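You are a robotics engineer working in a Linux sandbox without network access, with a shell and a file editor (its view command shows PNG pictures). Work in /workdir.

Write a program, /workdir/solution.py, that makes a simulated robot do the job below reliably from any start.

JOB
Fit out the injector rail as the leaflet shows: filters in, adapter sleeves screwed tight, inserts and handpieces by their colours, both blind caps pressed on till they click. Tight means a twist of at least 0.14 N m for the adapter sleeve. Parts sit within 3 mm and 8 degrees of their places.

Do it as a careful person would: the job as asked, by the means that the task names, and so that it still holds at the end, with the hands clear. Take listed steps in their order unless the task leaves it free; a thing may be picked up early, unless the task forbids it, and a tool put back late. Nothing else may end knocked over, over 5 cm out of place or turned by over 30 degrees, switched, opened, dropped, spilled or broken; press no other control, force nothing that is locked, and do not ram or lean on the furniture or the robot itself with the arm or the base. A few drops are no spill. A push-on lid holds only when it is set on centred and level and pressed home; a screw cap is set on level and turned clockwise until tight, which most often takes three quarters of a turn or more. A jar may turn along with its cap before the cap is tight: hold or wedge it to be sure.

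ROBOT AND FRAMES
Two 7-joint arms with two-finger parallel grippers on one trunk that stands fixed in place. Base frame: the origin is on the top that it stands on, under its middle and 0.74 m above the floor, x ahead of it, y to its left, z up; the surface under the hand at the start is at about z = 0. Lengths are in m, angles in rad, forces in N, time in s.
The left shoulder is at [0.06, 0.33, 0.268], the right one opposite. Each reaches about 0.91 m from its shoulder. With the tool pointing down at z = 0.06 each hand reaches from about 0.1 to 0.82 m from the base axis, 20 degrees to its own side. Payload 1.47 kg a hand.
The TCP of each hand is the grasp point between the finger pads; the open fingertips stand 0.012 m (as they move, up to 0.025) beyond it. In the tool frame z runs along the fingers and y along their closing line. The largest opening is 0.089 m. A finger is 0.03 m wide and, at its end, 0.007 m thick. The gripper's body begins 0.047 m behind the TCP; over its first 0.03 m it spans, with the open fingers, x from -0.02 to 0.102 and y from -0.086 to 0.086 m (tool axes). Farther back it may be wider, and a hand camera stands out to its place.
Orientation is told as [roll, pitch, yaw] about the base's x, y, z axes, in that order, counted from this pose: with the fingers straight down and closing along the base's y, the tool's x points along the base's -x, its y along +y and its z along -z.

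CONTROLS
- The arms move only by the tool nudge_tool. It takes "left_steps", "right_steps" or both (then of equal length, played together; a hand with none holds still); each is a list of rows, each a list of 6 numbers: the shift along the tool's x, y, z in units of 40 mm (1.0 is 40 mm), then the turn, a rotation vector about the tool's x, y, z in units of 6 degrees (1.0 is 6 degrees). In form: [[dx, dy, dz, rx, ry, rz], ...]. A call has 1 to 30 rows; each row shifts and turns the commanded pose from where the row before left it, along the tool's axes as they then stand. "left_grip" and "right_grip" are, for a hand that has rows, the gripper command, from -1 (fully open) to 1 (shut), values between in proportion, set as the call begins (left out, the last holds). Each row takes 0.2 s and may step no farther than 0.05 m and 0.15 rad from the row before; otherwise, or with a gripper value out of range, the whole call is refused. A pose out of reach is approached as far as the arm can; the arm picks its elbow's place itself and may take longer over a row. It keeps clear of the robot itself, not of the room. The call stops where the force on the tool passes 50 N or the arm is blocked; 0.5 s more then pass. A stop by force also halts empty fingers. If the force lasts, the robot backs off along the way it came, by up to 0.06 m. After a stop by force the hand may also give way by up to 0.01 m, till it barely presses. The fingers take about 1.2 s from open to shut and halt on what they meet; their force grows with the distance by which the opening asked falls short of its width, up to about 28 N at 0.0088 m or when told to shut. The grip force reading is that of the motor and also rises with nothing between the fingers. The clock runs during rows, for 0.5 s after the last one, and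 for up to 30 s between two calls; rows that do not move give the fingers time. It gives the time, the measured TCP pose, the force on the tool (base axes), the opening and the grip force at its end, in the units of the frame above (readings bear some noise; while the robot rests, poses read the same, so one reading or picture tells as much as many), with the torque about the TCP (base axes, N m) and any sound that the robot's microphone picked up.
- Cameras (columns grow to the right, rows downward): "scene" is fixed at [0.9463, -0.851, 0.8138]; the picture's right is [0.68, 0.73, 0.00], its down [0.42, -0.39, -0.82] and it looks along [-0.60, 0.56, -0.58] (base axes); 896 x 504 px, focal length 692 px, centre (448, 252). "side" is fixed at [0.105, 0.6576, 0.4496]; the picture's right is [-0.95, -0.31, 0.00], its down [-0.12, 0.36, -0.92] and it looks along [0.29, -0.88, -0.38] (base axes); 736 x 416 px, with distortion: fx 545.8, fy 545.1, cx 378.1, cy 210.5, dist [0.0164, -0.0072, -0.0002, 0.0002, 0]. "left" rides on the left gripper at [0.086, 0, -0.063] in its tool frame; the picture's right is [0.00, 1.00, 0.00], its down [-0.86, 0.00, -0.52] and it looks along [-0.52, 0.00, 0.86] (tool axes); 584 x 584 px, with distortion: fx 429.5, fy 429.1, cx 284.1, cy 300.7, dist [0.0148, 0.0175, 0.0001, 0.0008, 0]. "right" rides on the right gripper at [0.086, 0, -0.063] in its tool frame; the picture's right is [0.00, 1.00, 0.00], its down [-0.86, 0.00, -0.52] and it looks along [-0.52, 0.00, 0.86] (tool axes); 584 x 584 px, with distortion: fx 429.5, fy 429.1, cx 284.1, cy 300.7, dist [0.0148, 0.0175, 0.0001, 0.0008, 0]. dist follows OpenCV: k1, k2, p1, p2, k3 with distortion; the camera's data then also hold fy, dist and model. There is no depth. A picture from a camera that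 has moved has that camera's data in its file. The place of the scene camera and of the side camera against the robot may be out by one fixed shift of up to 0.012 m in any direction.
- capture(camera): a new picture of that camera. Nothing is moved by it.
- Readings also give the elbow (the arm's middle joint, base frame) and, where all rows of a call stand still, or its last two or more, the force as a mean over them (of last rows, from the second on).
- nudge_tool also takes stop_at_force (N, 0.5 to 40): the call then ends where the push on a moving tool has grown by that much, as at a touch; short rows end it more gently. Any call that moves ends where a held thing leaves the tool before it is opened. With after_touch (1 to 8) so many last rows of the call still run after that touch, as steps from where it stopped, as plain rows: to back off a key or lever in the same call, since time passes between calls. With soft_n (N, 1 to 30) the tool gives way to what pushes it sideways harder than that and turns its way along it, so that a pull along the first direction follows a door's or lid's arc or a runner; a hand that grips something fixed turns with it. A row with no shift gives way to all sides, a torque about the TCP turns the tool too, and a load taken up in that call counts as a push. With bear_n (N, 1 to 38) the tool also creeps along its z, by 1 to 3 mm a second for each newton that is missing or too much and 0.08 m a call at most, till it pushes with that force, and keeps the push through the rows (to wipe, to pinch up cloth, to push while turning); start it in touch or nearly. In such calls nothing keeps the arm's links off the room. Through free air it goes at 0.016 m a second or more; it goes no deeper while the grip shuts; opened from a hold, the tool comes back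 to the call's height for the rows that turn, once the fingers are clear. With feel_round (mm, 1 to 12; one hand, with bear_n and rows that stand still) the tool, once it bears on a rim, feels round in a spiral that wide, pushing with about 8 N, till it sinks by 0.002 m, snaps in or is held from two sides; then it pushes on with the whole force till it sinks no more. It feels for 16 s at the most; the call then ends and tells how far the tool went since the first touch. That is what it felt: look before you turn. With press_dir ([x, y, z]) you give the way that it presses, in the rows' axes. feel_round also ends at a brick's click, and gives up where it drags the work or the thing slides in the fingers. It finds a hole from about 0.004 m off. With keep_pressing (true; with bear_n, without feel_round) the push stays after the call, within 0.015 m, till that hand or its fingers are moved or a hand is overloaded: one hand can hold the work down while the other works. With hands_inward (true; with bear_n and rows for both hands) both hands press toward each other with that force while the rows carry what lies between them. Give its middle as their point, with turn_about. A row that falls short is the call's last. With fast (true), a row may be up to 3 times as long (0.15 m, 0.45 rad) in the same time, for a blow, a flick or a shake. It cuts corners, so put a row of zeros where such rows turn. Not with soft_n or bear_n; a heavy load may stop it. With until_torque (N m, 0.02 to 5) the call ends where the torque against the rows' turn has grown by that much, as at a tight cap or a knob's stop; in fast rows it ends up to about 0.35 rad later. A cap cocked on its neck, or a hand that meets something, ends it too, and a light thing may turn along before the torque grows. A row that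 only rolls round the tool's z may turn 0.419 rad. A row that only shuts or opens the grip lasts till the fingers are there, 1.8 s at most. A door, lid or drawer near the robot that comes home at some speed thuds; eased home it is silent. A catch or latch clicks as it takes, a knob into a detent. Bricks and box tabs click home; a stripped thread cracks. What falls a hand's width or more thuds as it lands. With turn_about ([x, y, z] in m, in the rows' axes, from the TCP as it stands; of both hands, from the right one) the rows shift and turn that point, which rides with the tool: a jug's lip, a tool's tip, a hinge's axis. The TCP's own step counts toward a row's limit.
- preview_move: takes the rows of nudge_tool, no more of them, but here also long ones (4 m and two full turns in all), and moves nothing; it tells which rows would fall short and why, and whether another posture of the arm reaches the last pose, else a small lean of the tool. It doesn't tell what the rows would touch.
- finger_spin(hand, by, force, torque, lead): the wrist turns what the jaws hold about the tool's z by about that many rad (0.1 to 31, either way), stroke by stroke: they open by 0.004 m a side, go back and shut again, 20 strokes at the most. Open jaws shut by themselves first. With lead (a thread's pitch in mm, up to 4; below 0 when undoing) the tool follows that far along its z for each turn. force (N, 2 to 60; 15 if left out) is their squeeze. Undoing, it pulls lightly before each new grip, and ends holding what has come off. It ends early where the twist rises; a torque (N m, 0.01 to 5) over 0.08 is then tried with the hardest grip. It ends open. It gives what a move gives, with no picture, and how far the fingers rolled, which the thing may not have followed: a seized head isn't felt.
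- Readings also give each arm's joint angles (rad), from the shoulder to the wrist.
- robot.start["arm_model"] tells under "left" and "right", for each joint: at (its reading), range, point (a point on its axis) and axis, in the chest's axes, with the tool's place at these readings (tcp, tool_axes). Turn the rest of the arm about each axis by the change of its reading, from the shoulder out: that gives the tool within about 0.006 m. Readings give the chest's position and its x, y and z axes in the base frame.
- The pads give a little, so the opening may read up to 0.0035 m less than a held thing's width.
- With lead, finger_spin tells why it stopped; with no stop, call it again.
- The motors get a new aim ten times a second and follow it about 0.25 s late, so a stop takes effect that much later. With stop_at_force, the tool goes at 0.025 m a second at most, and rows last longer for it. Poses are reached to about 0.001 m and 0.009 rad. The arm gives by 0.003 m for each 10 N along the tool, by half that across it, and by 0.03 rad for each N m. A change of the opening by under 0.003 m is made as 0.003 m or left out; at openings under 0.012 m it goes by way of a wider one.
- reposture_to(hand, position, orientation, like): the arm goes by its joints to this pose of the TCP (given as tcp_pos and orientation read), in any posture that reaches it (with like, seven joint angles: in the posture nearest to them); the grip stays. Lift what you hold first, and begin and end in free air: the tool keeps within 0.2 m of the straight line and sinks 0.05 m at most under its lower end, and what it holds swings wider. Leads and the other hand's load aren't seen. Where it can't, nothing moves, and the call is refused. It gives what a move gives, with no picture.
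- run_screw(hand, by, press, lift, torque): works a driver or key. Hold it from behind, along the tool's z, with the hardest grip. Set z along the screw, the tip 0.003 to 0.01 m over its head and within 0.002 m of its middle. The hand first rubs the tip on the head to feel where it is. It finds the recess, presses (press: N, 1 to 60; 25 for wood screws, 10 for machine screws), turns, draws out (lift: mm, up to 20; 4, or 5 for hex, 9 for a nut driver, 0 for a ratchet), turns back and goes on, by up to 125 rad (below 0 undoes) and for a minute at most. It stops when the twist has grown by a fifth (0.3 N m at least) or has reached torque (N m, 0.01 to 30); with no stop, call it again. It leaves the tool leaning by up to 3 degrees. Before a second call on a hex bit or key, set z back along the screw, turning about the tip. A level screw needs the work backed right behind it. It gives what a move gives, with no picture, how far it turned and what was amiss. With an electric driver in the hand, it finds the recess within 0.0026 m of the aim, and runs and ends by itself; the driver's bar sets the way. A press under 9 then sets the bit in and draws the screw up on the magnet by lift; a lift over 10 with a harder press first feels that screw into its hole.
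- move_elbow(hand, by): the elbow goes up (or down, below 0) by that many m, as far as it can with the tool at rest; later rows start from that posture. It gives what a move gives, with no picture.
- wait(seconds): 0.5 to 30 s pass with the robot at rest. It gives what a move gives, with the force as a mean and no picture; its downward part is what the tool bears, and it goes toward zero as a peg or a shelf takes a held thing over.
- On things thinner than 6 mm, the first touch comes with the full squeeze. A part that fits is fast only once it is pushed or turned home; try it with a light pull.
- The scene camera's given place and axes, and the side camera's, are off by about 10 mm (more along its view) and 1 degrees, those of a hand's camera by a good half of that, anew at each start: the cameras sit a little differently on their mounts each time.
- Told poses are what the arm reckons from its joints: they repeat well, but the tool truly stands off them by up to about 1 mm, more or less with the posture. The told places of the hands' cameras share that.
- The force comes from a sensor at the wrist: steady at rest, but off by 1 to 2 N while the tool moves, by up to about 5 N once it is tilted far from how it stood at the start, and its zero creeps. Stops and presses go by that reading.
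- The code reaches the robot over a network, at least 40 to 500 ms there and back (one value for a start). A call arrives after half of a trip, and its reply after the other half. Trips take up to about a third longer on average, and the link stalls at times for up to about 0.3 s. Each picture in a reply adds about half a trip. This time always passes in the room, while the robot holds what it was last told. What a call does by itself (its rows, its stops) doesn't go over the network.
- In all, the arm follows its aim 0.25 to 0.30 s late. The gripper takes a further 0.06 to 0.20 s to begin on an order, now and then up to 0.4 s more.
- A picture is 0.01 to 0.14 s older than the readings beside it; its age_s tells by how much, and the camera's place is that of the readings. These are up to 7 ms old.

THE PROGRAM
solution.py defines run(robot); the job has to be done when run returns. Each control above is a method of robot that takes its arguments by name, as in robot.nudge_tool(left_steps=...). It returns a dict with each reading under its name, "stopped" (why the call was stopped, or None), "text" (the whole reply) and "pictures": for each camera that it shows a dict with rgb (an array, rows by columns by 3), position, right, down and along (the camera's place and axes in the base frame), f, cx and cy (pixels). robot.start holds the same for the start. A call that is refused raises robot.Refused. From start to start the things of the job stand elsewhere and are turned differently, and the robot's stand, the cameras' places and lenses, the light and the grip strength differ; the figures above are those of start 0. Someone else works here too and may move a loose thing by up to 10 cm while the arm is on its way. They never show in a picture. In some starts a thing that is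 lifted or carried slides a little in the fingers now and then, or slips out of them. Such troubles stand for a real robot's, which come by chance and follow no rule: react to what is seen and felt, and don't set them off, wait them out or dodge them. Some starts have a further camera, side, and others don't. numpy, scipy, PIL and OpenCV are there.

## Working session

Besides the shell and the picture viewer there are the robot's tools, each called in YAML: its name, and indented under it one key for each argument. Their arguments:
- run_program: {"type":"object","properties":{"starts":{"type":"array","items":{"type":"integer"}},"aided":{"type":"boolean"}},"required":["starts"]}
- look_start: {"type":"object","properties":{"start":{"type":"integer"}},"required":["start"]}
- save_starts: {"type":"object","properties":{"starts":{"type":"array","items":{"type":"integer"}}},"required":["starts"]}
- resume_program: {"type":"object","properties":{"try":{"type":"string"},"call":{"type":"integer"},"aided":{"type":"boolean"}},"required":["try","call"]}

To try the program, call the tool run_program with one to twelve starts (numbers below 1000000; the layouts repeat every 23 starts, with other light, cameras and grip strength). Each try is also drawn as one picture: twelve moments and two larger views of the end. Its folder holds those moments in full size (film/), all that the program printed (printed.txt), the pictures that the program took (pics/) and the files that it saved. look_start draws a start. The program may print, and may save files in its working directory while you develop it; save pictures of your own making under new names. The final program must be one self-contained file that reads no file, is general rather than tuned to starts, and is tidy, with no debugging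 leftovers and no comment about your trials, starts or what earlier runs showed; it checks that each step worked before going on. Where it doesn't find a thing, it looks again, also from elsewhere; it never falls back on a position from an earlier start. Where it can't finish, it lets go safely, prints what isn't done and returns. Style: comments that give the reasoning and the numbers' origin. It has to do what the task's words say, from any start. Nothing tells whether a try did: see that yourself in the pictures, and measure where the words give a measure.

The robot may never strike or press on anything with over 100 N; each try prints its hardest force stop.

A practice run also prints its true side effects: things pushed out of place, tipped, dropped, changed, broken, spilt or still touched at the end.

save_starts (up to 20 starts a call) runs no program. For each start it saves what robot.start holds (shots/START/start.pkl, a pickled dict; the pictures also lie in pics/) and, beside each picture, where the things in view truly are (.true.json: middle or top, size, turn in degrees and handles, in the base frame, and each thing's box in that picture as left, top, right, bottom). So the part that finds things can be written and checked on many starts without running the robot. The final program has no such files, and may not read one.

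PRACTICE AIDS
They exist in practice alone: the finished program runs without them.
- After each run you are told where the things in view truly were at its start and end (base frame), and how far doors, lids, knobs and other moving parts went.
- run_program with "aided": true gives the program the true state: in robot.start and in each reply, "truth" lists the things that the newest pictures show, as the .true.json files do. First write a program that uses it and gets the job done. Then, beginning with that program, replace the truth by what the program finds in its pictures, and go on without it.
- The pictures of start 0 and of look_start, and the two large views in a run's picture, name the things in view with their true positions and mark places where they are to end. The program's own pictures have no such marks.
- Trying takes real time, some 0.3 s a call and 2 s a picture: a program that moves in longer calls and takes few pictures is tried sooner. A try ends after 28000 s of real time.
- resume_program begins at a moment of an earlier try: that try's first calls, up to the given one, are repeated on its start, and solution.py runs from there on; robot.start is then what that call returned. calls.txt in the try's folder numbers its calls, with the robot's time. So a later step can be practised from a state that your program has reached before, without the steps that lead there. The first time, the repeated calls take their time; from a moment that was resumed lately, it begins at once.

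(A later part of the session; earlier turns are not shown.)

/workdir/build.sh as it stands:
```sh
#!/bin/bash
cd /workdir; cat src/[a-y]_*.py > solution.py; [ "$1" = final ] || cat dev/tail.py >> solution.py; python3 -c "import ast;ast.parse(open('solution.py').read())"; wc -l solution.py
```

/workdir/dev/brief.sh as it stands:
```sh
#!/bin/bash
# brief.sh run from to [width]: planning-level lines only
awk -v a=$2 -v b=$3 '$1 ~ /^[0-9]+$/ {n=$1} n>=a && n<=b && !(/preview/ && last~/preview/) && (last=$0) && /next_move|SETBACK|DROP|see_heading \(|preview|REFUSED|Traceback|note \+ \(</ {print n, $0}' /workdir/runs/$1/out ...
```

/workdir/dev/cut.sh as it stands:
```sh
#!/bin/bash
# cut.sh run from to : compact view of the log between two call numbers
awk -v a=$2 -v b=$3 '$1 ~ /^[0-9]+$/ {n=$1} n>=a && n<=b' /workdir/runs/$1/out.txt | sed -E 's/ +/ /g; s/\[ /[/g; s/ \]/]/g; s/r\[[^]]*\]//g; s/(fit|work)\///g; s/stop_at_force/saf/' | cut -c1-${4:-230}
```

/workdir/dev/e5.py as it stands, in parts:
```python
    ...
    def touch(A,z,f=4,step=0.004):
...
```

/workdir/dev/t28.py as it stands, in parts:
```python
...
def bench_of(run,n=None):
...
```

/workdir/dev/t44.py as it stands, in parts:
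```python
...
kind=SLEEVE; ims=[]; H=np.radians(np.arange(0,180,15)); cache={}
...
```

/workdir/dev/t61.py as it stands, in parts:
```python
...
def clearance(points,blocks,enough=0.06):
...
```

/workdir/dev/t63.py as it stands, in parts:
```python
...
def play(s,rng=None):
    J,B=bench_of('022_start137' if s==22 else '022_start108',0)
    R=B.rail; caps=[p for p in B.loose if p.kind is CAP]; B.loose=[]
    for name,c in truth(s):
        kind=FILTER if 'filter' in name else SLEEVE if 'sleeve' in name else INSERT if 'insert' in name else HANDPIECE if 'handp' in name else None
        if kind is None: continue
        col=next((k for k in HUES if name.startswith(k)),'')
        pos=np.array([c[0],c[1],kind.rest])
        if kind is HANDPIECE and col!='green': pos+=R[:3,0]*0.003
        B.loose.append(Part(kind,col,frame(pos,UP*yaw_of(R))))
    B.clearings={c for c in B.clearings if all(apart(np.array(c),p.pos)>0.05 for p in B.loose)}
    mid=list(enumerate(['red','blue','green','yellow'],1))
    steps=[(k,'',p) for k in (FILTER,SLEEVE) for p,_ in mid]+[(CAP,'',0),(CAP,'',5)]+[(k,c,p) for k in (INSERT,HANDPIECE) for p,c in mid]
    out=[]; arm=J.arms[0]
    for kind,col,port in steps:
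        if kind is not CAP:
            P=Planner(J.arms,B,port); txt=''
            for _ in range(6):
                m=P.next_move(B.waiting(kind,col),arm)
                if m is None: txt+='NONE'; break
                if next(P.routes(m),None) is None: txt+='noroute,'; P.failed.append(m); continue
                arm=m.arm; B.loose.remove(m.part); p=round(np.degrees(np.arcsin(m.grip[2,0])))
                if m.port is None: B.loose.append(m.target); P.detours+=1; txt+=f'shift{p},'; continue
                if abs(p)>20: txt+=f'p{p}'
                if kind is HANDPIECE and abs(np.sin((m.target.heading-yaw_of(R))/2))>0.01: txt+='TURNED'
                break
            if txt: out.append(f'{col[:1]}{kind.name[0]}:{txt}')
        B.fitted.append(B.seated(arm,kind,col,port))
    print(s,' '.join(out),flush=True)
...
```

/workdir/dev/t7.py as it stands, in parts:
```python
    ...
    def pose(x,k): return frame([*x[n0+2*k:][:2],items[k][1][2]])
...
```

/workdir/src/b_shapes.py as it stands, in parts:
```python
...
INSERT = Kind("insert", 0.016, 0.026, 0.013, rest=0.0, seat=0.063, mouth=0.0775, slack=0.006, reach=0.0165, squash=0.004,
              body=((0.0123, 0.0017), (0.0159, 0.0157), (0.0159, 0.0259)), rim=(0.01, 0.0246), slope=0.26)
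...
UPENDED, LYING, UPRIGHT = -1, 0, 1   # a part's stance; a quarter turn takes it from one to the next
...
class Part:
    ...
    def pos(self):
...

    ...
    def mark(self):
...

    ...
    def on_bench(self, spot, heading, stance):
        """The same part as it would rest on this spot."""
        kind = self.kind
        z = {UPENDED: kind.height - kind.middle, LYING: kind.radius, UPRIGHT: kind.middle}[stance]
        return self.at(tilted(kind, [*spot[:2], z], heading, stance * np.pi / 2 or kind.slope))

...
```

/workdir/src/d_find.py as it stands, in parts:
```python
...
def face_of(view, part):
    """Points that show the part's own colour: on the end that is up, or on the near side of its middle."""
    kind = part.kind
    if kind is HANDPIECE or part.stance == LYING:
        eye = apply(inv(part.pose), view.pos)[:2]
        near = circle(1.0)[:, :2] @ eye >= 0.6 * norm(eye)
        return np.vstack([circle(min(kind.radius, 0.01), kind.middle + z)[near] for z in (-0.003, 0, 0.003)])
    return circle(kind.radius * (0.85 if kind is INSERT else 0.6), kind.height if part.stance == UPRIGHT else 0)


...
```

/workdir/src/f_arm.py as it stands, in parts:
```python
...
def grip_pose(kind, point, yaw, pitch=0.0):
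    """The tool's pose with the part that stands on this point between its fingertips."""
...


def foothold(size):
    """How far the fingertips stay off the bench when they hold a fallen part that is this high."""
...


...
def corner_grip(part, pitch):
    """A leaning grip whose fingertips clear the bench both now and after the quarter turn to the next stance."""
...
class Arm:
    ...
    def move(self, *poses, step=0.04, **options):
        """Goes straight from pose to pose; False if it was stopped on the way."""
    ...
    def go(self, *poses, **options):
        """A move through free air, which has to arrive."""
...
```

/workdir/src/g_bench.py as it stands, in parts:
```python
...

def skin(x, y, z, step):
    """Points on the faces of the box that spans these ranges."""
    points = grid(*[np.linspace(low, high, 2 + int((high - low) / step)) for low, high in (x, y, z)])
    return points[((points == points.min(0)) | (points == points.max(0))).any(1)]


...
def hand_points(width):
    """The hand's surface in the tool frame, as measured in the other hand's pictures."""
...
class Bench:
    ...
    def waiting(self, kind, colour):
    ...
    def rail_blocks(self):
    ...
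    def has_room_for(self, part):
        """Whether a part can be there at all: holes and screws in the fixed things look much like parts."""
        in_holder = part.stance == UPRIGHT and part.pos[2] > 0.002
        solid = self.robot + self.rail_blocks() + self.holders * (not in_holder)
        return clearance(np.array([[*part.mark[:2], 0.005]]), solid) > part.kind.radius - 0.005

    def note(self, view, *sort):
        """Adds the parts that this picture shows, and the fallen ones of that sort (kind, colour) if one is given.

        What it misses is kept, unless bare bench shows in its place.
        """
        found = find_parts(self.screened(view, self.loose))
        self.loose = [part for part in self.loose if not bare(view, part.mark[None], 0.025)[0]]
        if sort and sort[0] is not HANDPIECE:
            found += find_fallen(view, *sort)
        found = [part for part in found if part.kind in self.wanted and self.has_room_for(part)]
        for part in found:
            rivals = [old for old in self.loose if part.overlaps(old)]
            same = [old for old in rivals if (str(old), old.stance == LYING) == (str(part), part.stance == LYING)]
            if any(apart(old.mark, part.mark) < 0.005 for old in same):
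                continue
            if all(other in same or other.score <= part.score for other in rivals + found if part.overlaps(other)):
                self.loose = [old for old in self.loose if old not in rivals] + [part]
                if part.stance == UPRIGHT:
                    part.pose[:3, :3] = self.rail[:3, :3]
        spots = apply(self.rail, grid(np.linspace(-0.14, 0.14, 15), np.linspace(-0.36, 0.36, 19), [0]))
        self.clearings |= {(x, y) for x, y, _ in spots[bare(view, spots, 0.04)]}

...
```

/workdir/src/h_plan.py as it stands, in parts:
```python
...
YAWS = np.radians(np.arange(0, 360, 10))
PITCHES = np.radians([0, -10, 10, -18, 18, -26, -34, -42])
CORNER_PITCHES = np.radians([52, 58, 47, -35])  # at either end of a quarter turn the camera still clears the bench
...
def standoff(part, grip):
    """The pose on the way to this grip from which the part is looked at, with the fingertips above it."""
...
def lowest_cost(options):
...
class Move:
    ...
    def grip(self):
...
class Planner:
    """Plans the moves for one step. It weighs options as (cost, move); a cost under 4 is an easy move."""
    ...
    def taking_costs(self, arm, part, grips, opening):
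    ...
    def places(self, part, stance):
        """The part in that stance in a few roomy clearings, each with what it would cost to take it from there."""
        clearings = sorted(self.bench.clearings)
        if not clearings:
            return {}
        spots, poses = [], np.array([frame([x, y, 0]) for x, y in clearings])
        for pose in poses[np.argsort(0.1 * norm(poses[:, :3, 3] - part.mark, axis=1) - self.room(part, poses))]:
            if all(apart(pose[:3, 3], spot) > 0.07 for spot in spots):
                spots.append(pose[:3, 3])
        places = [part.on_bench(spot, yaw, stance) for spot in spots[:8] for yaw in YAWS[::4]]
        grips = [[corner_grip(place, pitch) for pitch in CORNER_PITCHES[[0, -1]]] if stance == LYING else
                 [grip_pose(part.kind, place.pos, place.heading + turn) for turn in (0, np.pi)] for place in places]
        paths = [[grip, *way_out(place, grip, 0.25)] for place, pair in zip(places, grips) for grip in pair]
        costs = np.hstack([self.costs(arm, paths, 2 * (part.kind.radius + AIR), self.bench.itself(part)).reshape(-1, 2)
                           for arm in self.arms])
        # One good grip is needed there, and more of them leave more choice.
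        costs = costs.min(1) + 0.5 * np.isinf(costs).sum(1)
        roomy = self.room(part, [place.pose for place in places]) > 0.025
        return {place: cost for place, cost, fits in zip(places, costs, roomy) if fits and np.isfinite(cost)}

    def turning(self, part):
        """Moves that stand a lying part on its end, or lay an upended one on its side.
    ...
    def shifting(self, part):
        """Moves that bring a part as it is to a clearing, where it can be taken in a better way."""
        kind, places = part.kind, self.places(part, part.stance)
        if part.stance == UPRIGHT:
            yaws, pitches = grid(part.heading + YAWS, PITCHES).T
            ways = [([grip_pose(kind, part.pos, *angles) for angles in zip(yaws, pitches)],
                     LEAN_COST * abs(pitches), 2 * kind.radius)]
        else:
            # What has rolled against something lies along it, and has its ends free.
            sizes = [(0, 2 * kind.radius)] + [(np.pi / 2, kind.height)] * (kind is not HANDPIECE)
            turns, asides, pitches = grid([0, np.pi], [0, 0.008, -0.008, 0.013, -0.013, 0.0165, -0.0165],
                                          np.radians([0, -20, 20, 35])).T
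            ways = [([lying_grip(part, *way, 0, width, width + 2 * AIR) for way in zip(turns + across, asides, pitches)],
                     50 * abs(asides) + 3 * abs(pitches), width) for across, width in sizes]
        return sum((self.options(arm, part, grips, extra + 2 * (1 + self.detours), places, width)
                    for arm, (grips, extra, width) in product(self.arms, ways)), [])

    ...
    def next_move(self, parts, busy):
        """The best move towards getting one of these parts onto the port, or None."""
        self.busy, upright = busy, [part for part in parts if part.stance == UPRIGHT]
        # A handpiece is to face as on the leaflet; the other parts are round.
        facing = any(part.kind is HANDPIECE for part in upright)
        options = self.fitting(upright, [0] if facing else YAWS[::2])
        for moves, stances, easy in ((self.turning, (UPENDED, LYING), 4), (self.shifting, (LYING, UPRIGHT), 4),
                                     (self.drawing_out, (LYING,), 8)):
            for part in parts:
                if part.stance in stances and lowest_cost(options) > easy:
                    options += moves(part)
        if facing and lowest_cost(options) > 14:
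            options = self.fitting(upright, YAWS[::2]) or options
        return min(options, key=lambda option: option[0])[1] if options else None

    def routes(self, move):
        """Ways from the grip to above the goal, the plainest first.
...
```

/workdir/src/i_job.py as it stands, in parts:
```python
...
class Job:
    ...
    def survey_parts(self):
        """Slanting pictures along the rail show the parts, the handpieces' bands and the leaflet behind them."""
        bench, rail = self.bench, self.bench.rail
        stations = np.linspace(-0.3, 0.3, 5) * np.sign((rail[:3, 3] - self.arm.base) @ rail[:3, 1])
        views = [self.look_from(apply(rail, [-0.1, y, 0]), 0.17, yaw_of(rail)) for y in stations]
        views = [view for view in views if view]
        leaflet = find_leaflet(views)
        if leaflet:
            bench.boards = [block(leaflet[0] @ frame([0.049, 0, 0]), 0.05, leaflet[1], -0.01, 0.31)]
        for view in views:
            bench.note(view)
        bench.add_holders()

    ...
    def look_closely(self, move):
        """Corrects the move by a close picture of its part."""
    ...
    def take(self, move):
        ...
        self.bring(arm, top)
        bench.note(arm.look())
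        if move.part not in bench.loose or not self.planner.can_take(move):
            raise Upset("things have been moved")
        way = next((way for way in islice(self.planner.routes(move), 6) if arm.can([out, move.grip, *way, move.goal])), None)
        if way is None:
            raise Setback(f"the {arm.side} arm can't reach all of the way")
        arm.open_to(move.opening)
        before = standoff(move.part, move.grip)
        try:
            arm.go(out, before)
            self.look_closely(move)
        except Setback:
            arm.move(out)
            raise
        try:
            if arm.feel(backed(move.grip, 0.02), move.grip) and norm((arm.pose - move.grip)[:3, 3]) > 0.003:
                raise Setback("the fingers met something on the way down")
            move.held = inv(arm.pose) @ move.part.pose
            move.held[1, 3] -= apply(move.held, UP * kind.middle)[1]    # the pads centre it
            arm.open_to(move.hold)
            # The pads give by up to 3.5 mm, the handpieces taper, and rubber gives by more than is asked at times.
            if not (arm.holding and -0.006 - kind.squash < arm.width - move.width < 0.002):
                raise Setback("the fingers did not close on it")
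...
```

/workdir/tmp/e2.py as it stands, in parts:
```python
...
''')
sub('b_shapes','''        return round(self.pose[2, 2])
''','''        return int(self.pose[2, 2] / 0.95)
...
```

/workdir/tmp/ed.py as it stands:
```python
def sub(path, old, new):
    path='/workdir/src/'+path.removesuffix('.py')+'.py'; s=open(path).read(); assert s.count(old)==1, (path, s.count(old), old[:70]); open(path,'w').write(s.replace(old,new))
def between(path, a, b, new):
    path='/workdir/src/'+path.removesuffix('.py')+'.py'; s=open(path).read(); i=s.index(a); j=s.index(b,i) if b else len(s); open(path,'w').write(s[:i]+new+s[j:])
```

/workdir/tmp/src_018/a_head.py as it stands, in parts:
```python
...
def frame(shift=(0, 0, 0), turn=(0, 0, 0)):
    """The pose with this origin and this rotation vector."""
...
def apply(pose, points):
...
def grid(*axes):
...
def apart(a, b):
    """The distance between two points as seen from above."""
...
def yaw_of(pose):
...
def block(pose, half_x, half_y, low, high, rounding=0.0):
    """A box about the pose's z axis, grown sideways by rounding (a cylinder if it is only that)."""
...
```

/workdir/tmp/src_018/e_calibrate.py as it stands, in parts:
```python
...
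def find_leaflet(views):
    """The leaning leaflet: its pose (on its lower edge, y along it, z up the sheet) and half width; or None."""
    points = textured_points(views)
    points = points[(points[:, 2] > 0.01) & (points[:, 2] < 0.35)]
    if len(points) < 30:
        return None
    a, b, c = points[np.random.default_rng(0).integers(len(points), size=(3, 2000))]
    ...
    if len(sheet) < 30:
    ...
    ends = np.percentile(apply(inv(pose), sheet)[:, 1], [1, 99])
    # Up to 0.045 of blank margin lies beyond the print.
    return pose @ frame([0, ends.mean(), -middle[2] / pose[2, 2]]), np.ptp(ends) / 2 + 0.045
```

View /workdir/tmp/m0.png

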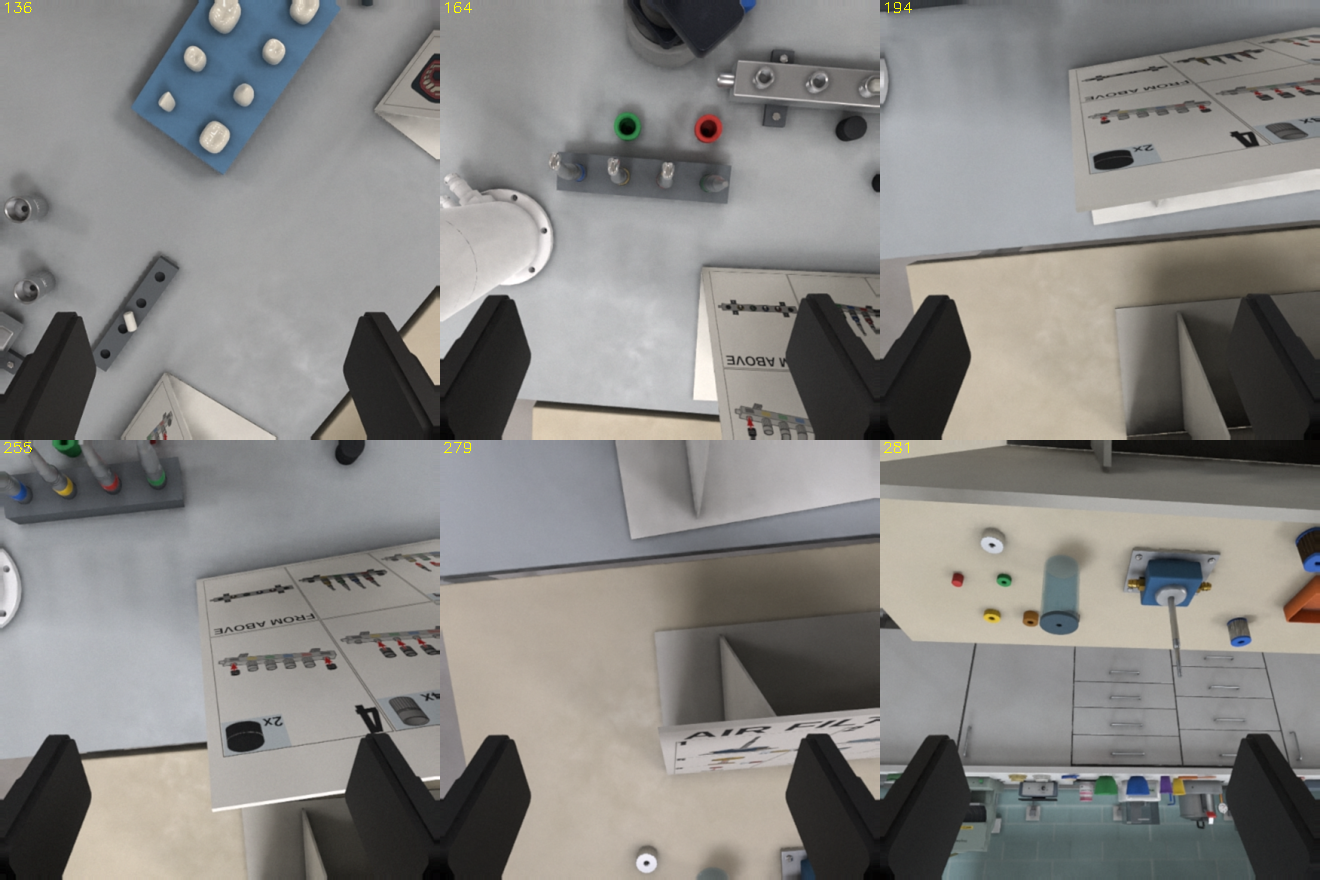

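```bash
cd /workdir; dev/cut.sh 023_start109 568 720 210 | grep "next_move\|note\|SETBACK\|locate\|search (" | grep -v "note + () - ()" | head -40; dev/brief.sh 023_start108 321 620 200 | head -40
```

```text
 transfer SETBACK it slipped out of the fingers
 locate (view <blue insert [0.265 -0.11 0.066] 0.00> 0.0040) -> None 0.0s
 locate (view <blue insert [0.265 -0.11 0.066] 0.00> 0.0040) -> None 0.0s
 locate (view <blue insert [0.265 -0.11 0.066] 0.00> 0.0040) -> None 0.1s
 note + (<blue insert [0.4329 -0.2865 0.016] 0.62 ~h-44 t-3>) - () 9.4s
 next_move ( (<blue insert [0.4329 -0.2865 0.016] 0.62 ~h-44 t-3>) right) -> Move(right <blue insert [0.4329 -0.2865 0.016] 0.62 ~h-44 t-3> y-44p-0r0 -> <blue insert [0.4047 -0.0605 0.016] 0.00 ~h-120 t15> y-12
 locate (view <blue insert [0.4329 -0.2865 0.016] 0.62 ~h-44 t-3> 0.0140) -> None 0.5s
 locate (view <blue insert [0.4329 -0.2865 0.016] 0.00 ~h136 t15> 0.0140) -> None 0.5s
 take SETBACK it is not where it was
 transfer SETBACK it is not where it was
 note + (<blue insert [0.4362 -0.2891 0.013] 1.00 ^h-0 t-90>) - () 7.8s
 note + (<yellow insert [0.1258 -0.4788 0.] 0.49>) - (<yellow insert [0.1307 -0.4747 0.] 1.00>) 1.8s
 next_move ( (<blue insert [0.4362 -0.2891 0.013] 1.00 ^h90 t-90>) right) -> None 0.7s
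 next_move ( (<green insert [0.3003 -0.4342 0.] 1.00>) right) -> Move(right <green insert [0.3003 -0.4342 0.] 1.00> y30p0r0 -> <green insert [0.2653 -0.1701 0.063] 0.00> y-10p0r0 w 0.032 hover 0.070) 0.2s
 locate (view <green insert [0.3003 -0.4342 0.] 1.00> 0.0140) -> <green insert [0.3009 -0.4347 0.] 1.00> 0.0s
 locate (view <green insert [0.3003 -0.4342 0.013] 0.00 ^h180 t-90> 0.0140) -> None 0.0s
 locate (view <sleeve [0.2653 -0.1701 0.0345] 0.00> 0.0030) -> <sleeve [0.2651 -0.1697 0.0345] 0.88> 0.0s
 locate (view <green insert [0.2651 -0.1697 0.063] 0.00> 0.0040) -> <green insert [0.2652 -0.1699 0.063] 1.00> 0.0s
 next_move ( (<yellow insert [0.1258 -0.4788 0.] 0.49>) right) -> Move(right <yellow insert [0.1258 -0.4788 0.] 0.49> y120p-18r0 -> <yellow insert [0.2648 -0.2303 0.063] 0.00> y120p-18r0 w 0.032 hover 0.070) 0.
 note + (<yellow insert [0.1301 -0.4751 0.] 0.99>) - (<yellow insert [0.1258 -0.4788 0.] 0.49>) 1.5s
 take SETBACK things have been moved
 transfer SETBACK things have been moved
 next_move ( (<yellow insert [0.1301 -0.4751 0.] 0.99>) right) -> Move(right <yellow insert [0.1301 -0.4751 0.] 0.99> y120p-18r0 -> <yellow insert [0.2648 -0.2303 0.063] 0.00> y120p-18r0 w 0.032 hover 0.070) 0.
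 locate (view <yellow insert [0.1301 -0.4751 0.] 0.99> 0.0140) -> <yellow insert [0.1299 -0.4752 0.] 0.99> 0.0s
 locate (view <yellow insert [0.1301 -0.4751 0.013] 0.00 ^h180 t-90> 0.0140) -> None 0.0s
 locate (view <sleeve [0.2648 -0.2303 0.0345] 0.00> 0.0030) -> <sleeve [0.2656 -0.2305 0.0345] 0.65> 0.0s
 locate (view <yellow insert [0.2656 -0.2305 0.063] 0.00> 0.0040) -> <yellow insert [0.2656 -0.2303 0.063] 0.96> 0.0s
 next_move ( (<blue insert [0.4362 -0.2891 0.013] 1.00 ^h90 t-90>) right) -> None 0.7s
 next_move ( (<blue insert [0.4362 -0.2891 0.013] 1.00 ^h90 t-90>) right) -> None 0.7s
 next_move ( (<red handpiece [0.3847 -0.3889 0.006] 0.75 h-0 t90>) right) -> Move(right <red handpiece [0.3847 -0.3889 0.006] 0.75 h-0 t90> y180p-18r0 -> <red handpiece [0.2655 -0.05 0.066] 0.00 h-0 t90> y180p-
 locate (view <red handpiece [0.3847 -0.3889 0.006] 0.75 h-0 t90> 0.0080) -> <red handpiece [0.3856 -0.389 0.006] 0.79 h-0 t90> 0.0s
321 DROP cap 13 [0.294 -0.031 0.131]
323 transfer SETBACK it slipped out of the fingers
332 Move(left <cap [0.322 -0.190 0.] 1.00> y10p0r0 -> <cap [0.26597 0.034]> y50p0r0 w 0.028) 0.5s
334 note + (<cap [0.324 -0.096 0.] 1.00>) - () 2.4s
361 Move(right <cap [0.324 -0.096 0.] 1.00> y170p0r0 -> <cap [0.265 -0.290 0.034]> y130p0r0 w 0.028) 0.5s
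370 take SETBACK it does not lie as it seemed to from afar
370 Move(right <cap [-0.337 0.153 0.] 0.77> y70p0r0 -> <cap [0.265 -0.290 0.034]> y70p0r0 w 0.028) 0.2s
372 372 reposture_to transfer/take/bring/reposture REFUSED it found no way there; nothing moved
373 373 reposture_to take/bring/reposture/reposture REFUSED it found no way there; nothing moved
373 take SETBACK the right arm can't get there: it found no way there; nothing moved
373 Move(left <cap [-0.337 0.153 0.] 0.77> y20p0r0 -> <cap [0.264 -0.290 0.034]> y40p0r0 w 0.028) 0.7s
376 take SETBACK things have been moved
376 transfer SETBACK things have been moved
376 Move(left <cap [0.323 -0.09695] 1.00 ^h60 t-90> y60p52r-0 -> <cap [0.365 -0.060 0.014] ~h80 t0> y80p-38r-0 w 0.028) 0.7s
390 transfer SETBACK the left arm did not get through: stopped in row 1 (left hand): the held thing left the tool; the commanded pose is now the measured one
390 Move(right <cap [0.324 -0.09695] 0.98 ^h60 t-90> y-120p-35r-0 -> <cap [0.305 0.139 0.014] ~h120 t0> y-60p55r-0 w 0.028) 0.7s
407 transfer SETBACK the right arm did not get through: stopped in row 1 (right hand): the held thing left the tool; the commanded pose is now the measured one
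407 Move(left <cap [0.323 -0.09795] 0.75 ^h60 t-90> y60p52r-0 -> <cap [0.305 0.139 0.014] ~h-80 t0> y-80p-38r-0 w 0.028) 0.7s
419 take SETBACK the fingers did not close on it
419 transfer SETBACK the fingers did not close on it
424 note + (<blue insert [0.190 -0.399 0.] 0.58>) - (<blue insert [0.188 -0.403 0.] 0.98>) 10.5s
426 note + (<blue insert [0.186 -0.403 0.] 0.90>) - (<blue insert [0.190 -0.399 0.] 0.58>) 9.8s
455 Move(right <cap [0.322 -0.09895] 1.00 ^h60 t-90> y-120p-35r-0 -> <cap [0.305 0.139 0.014] ~h120 t0> y-60p55r-0 w 0.028) 0.8s
469 Move(right <cap [0.305 0.139 0.014] ~h120 t0> y-150p0r-0 -> <cap [0.305 0.139 0.014] ~h-80 t0> y10p0r-0 w 0.019) 1.9s
477 take SETBACK it is not where it was
483 note + (<cap [0.301 0.132 0.014] 0.75 ~h120 t0>) - () 5.6s
493 note + (<red insert [0.302 -0.395 0.] 0.50>) - (<red insert [0.301 -0.400 0.] 1.00>) 6.3s
495 note + (<red insert [0.301 -0.401 0.] 0.93>) - (<red insert [0.302 -0.395 0.] 0.50>) 7.0s
511 Move(left <cap [0.301 0.132 0.014] 0.75 ~h120 t0> y30p0r-0 -> <cap [0.305 0.219 0.014] ~h-80 t0> y-170p0r-0 w 0.019) 1.9s
519 take SETBACK it is not where it was
525 note + (<cap [0.301 0.133 0.014] 0.79 ~h120 t0>) - () 5.7s
534 note + (<red insert [0.302 -0.395 0.] 0.56>) - (<red insert [0.301 -0.401 0.] 0.93>) 6.0s
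536 note + (<red insert [0.300 -0.400 0.] 0.93>) - (<red insert [0.302 -0.395 0.] 0.56>) 7.5s
552 Move(right <cap [0.301 0.133 0.014] 0.79 ~h120 t0> y120p0r0 -> <cap [0.305 0.139 0.014] ~h-80 t0> y-80p0r0 w 0.028) 2.0s
566 Move(right <cap [0.305 0.139 0.014] ~h-80 t0> y100p-35r-0 -> <cap [0.185 0.139 0.]> y-20p55r-0 w 0.028) 0.8s
583 Move(right <cap [0.185 0.139 0.]> y170p0r0 -> <cap [0.265 -0.290 0.034]> y130p0r0 w 0.028) 0.9s
612 Move(right <red insert [0.300 -0.400 0.] 0.93> y40p0r0 -> <red insert [0.265 -0.050 0.063]> y-0p0r0 w 0.032) 0.2s
```

```bash
cd /workdir/tmp; python3 - <<'E'
from ed import *
sub('e_calibrate','''    # Up to 0.045 of blank margin lies beyond the print.
    return pose @ frame([0, ends.mean(), -middle[2] / pose[2, 2]]), np.ptp(ends) / 2 + 0.045
''','''    # The print is 0.39 wide, and what did not show of it may lie at either end. Up to 0.045 of blank margin follows.
    half = max(np.ptp(ends) / 2, 0.39 - np.ptp(ends) / 2) + 0.045
    return pose @ frame([0, ends.mean(), -middle[2] / pose[2, 2]]), half
''')
sub('g_bench','''        in_holder = part.stance == UPRIGHT and part.pos[2] > 0.002
        solid = self.robot + self.rail_blocks() + self.holders * (not in_holder)
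        return clearance(np.array([[*part.mark[:2], 0.005]]), solid) > part.kind.radius - 0.005
''','''        in_holder = part.stance == UPRIGHT and part.pos[2] > 0.002
        solid = self.robot + self.boards + self.rail_blocks() + self.holders * (not in_holder)
        return (clearance(np.array([[*part.mark[:2], 0.005]]), solid) > part.kind.radius - 0.005
                and (abs(apply(inv(self.rail), part.mark)[:2] - AREA[0]) < AREA[1]).all())

    def fence_off(self):
        """What stands more than 0.08 beyond the area that is looked over is not known, so it all counts as solid."""
        for side in ([1, 0], [0, 1], [0, -1]):
            self.boards.append(block(self.rail @ frame([*AREA[0] + (AREA[1] + 1.08) * side, 0]), 1, 1, 0, 0.25))
''')
sub('g_bench','''def skin(x, y, z, step):''','''AREA = np.array([[-0.08, 0], [0.34, 0.6]])   # where parts are looked for, in the rail's frame: its middle and half sizes


def skin(x, y, z, step):''')
sub('g_bench','''            if any(apart(old.mark, part.mark) < 0.005 for old in same):
                continue
''','''            if any(apart(old.mark, part.mark) < (0.012 if part.score < old.score - 0.2 else 0.005) for old in same):
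                continue
''')
sub('i_job','''        if leaflet:
            bench.boards = [block(leaflet[0] @ frame([0.049, 0, 0]), 0.05, leaflet[1], -0.01, 0.31)]
''','''        if leaflet:
            bench.boards.append(block(leaflet[0] @ frame([0.049, 0, 0]), 0.05, leaflet[1], -0.01, 0.31))
        bench.fence_off()
''')
sub('i_job','''        before = standoff(move.part, move.grip)
        try:
            arm.go(out, before)
            self.look_closely(move)
''','''        before = standoff(move.part, move.grip)
        # What has fallen may lie among things that are not known, so the hand then goes ready for a touch.
        care = {"stop_at_force": 10} if kind in bench.fallen else {}
        arm.go(out, **care)
        try:
            arm.go(before, **care)
            self.look_closely(move)
''')
sub('h_plan','''        grips = [[corner_grip(place, pitch) for pitch in CORNER_PITCHES[[0, -1]]] if stance == LYING else''',
'''        grips = [[corner_grip(place, pitch) for pitch in CORNER_PITCHES[[0, -1]]] if stance != UPRIGHT else''')
sub('h_plan','''        if part.stance == UPRIGHT:
            yaws, pitches = grid(part.heading + YAWS, PITCHES).T
            ways = [([grip_pose(kind, part.pos, *angles) for angles in zip(yaws, pitches)],
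''','''        if part.stance != LYING:
            # An upended part is taken low down, where an insert has its flange.
            foot = part.pos if part.stance == UPRIGHT else np.r_[part.pos[:2], foothold(kind.height) - kind.reach]
            yaws, pitches = grid(part.heading + YAWS, PITCHES).T
            ways = [([grip_pose(kind, foot, *angles) for angles in zip(yaws, pitches)],
''')
sub('h_plan','(self.shifting, (LYING, UPRIGHT), 4),','(self.shifting, (UPENDED, LYING, UPRIGHT), 4),')
E
cd ../dev; cat > t68.py <<'E'
from t28 import *
J,B=bench_of('023_start109',12); B.fence_off()
print([(str(p),p.mark.round(3),p.stance) for p in B.loose])
P=Planner(J.arms,B,2)
for _ in range(4):
    part=B.waiting(INSERT,'blue')[0]; t=time.time(); m=P.next_move([part],J.arms[1])
    print(m.arm.side,m.part.mark,m.part.stance,np.degrees([yaw_of(m.grip),np.arcsin(m.grip[2,0])]),m.grip[:3,3],'->',m.target.mark,m.target.stance,m.port,time.time()-t, next(P.routes(m),None) is not None)
    B.loose.remove(part); B.loose.append(m.target); P.detours+=m.target.stance==part.stance
    if m.port is not None: break
E
python3 t68.py; sed -i 's/    R=B.rail; caps=/    B.fence_off(); R=B.rail; caps=/' t63.py;  export OMP_NUM_THREADS=1 OPENBLAS_NUM_THREADS=1; (python3 t63.py $(seq 0 11) > ../tmp/a.txt 2>&1 &  python3 t63.py $(seq 12 22) > ../tmp/b.txt 2>&1; wait); cat ../tmp/a.txt ../tmp/b.txt | tr '\n' ';'
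```

```text
[('red handpiece', array([ 0.385, -0.389,  0.043]), 1), ('green handpiece', array([ 0.385, -0.337,  0.043]), 1), ('yellow handpiece', array([ 0.384, -0.441,  0.043]), 1), ('blue handpiece', array([ 0.385, -0.493,  0.043]), 1), ('blue insert', array([ 0.436, -0.289,  0.013]), -1), ('yellow insert', array([ 0.126, -0.479,  0.013]), 1)]
right [ 0.4362 -0.2891  0.013 ] -1 [-130.   -0.] [ 0.4362 -0.2891  0.0277] -> [ 0.4039 -0.2205  0.013 ] -1 None 2.658827543258667 True
right [ 0.4039 -0.2205  0.013 ] -1 [110.   0.] [ 0.4039 -0.2205  0.0277] -> [ 0.4039 -0.2205  0.013 ] -1 None 2.8483574390411377 True
right [ 0.4039 -0.2205  0.013 ] -1 [110.   0.] [ 0.4039 -0.2205  0.0277] -> [ 0.4039 -0.2205  0.013 ] -1 None 2.875894069671631 True
right [ 0.4039 -0.2205  0.013 ] -1 [110.   0.] [ 0.4039 -0.2205  0.0277] -> [ 0.4039 -0.2205  0.013 ] -1 None 2.83213210105896 True
0 ri:p-26;1 ;2 ;3 ;4 ;5 yi:p-26;6 ;7 ;8 ;9 bi:p-26;10 ;11 ri:p-26;12 ;13 yi:p-26;14 ;15 ;16 ;17 ;18 ;19 ;20 ;21 yi:p-26;22 yi:p-42 bh:shift-26,;
```

```bash
cd /workdir/dev; cat > t69.py <<'E'
from t28 import *
J,B=bench_of('023_start109',12); B.fence_off()
P=Planner(J.arms,B,2); part=B.waiting(INSERT,'blue')[0]; B.loose.remove(part)
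pl=P.places(part,UPENDED); print(len(B.clearings),sorted((round(c,1),p.mark[:2].round(2).tolist(),round(np.degrees(p.heading))) for p,c in pl.items())[:12])
part=part.on_bench([0.4039,-0.2205],0,UPENDED); B.loose.append(part)
ways = [part.on_bench(part.mark, yaw, UPENDED) for yaw in YAWS]
for pitch in CORNER_PITCHES:
    grips=[corner_grip(w,pitch) for w in ways]
    for arm in J.arms: c=P.taking_costs(arm,part,grips,0.046); print(round(np.degrees(pitch)),arm.side,[(k*10,round(x,1)) for k,x in enumerate(c) if np.isfinite(x)][:10])
print(lowest_cost(P.turning(part)),len(P.places(part,LYING)))
for st in (UPENDED,LYING):
  w=part.on_bench([0.4,0,0],0,st)
  for pitch in CORNER_PITCHES:
    g=corner_grip(w,pitch); n=w.on_bench(w.mark,0,st+1); g2=n.pose@inv(w.pose)@g
    print(st,round(np.degrees(pitch)),[apply(x,hand_points(0.046))[:,2].min().round(4) for x in (g,g2)],(g[:3,3]-w.mark).round(4))
E
python3 t69.py
```

```text
122 [(np.float64(0.5), [0.4, -0.22], 80), (np.float64(0.5), [0.4, -0.14], 80), (np.float64(0.5), [0.4, -0.06], 120), (np.float64(0.8), [0.4, -0.06], 80), (np.float64(1.0), [0.16, -0.18], 80), (np.float64(1.0), [0.34, -0.18], 40), (np.float64(1.1), [0.34, -0.18], 80), (np.float64(1.1), [0.4, -0.06], -120), (np.float64(1.2), [0.4, -0.14], 120), (np.float64(1.5), [0.16, -0.1], 80), (np.float64(1.5), [0.22, -0.42], -80), (np.float64(1.5), [0.22, -0.42], -40)]
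52 left [(60, np.float64(2.4)), (70, np.float64(0.0)), (80, np.float64(0.1)), (90, np.float64(0.2)), (100, np.float64(0.3))]
52 right []
58 left [(70, np.float64(0.1)), (80, np.float64(0.2)), (90, np.float64(0.3))]
58 right []
47 left [(60, np.float64(0.0)), (70, np.float64(0.0)), (80, np.float64(0.0)), (90, np.float64(0.0)), (100, np.float64(0.1)), (110, np.float64(0.0))]
47 right []
-35 left [(60, np.float64(1.5)), (70, np.float64(0.0)), (80, np.float64(0.0)), (90, np.float64(0.0)), (100, np.float64(0.1))]
-35 right [(60, np.float64(1.5)), (70, np.float64(0.0)), (80, np.float64(0.0)), (90, np.float64(0.0)), (100, np.float64(0.0)), (110, np.float64(0.0)), (120, np.float64(0.0)), (130, np.float64(1.8)), (290, np.float64(2.6)), (300, np.float64(1.9))]
inf 26
-1 52 [np.float64(0.0039), np.float64(-0.022)] [0.0221 0.     0.0178]
-1 58 [np.float64(0.0038), np.float64(-0.0086)] [0.0227 0.     0.0167]
-1 47 [np.float64(0.004), np.float64(-0.0329)] [0.0213 0.     0.0185]
-1 -35 [np.float64(0.0042), np.float64(0.0054)] [ 0.0183 -0.      0.0194]
0 52 [np.float64(0.006), np.float64(0.0044)] [0.0151 0.     0.0169]
0 58 [np.float64(0.0059), np.float64(0.0044)] [0.0147 0.     0.0158]
0 47 [np.float64(0.0061), np.float64(0.0043)] [0.0153 0.     0.0176]
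0 -35 [np.float64(0.0063), np.float64(0.0041)] [ 0.0149 -0.      0.0185]
```

```bash
cd /workdir/tmp; python3 - <<'E'
from ed import *
sub('b_shapes',"heading, stance * np.pi / 2 or kind.slope))","heading, stance * np.pi / 2))")
sub('h_plan','''        kind, places = part.kind, self.places(part, part.stance)
''','''        kind = part.kind
        places = {place: cost for place, cost in self.places(part, part.stance).items() if apart(place.mark, part.mark) > 0.04}
''')
E
cd ../dev; python3 t68.py
```

```text
[('red handpiece', array([ 0.385, -0.389,  0.043]), 1), ('green handpiece', array([ 0.385, -0.337,  0.043]), 1), ('yellow handpiece', array([ 0.384, -0.441,  0.043]), 1), ('blue handpiece', array([ 0.385, -0.493,  0.043]), 1), ('blue insert', array([ 0.436, -0.289,  0.013]), -1), ('yellow insert', array([ 0.126, -0.479,  0.013]), 1)]
left [ 0.4362 -0.2891  0.013 ] -1 [90. 52.] [ 0.4362 -0.2707  0.0308] -> [ 0.4047 -0.0605  0.016 ] 0 None 0.648932695388794 True
left [ 0.4047 -0.0605  0.016 ] 0 [80. 52.] [ 0.4081 -0.0415  0.0329] -> [ 0.4047 -0.0605  0.013 ] 1 None 1.000929832458496 True
right [ 0.4047 -0.0605  0.013 ] 1 [100.   0.] [ 0.4047 -0.0605  0.0411] -> [ 0.265 -0.11   0.076] 1 2 0.2583904266357422 True
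```

```bash
cd /workdir; ./build.sh; rm -rf tmp/src_024; cp -r src tmp/src_024
```

```text
2008 solution.py
```

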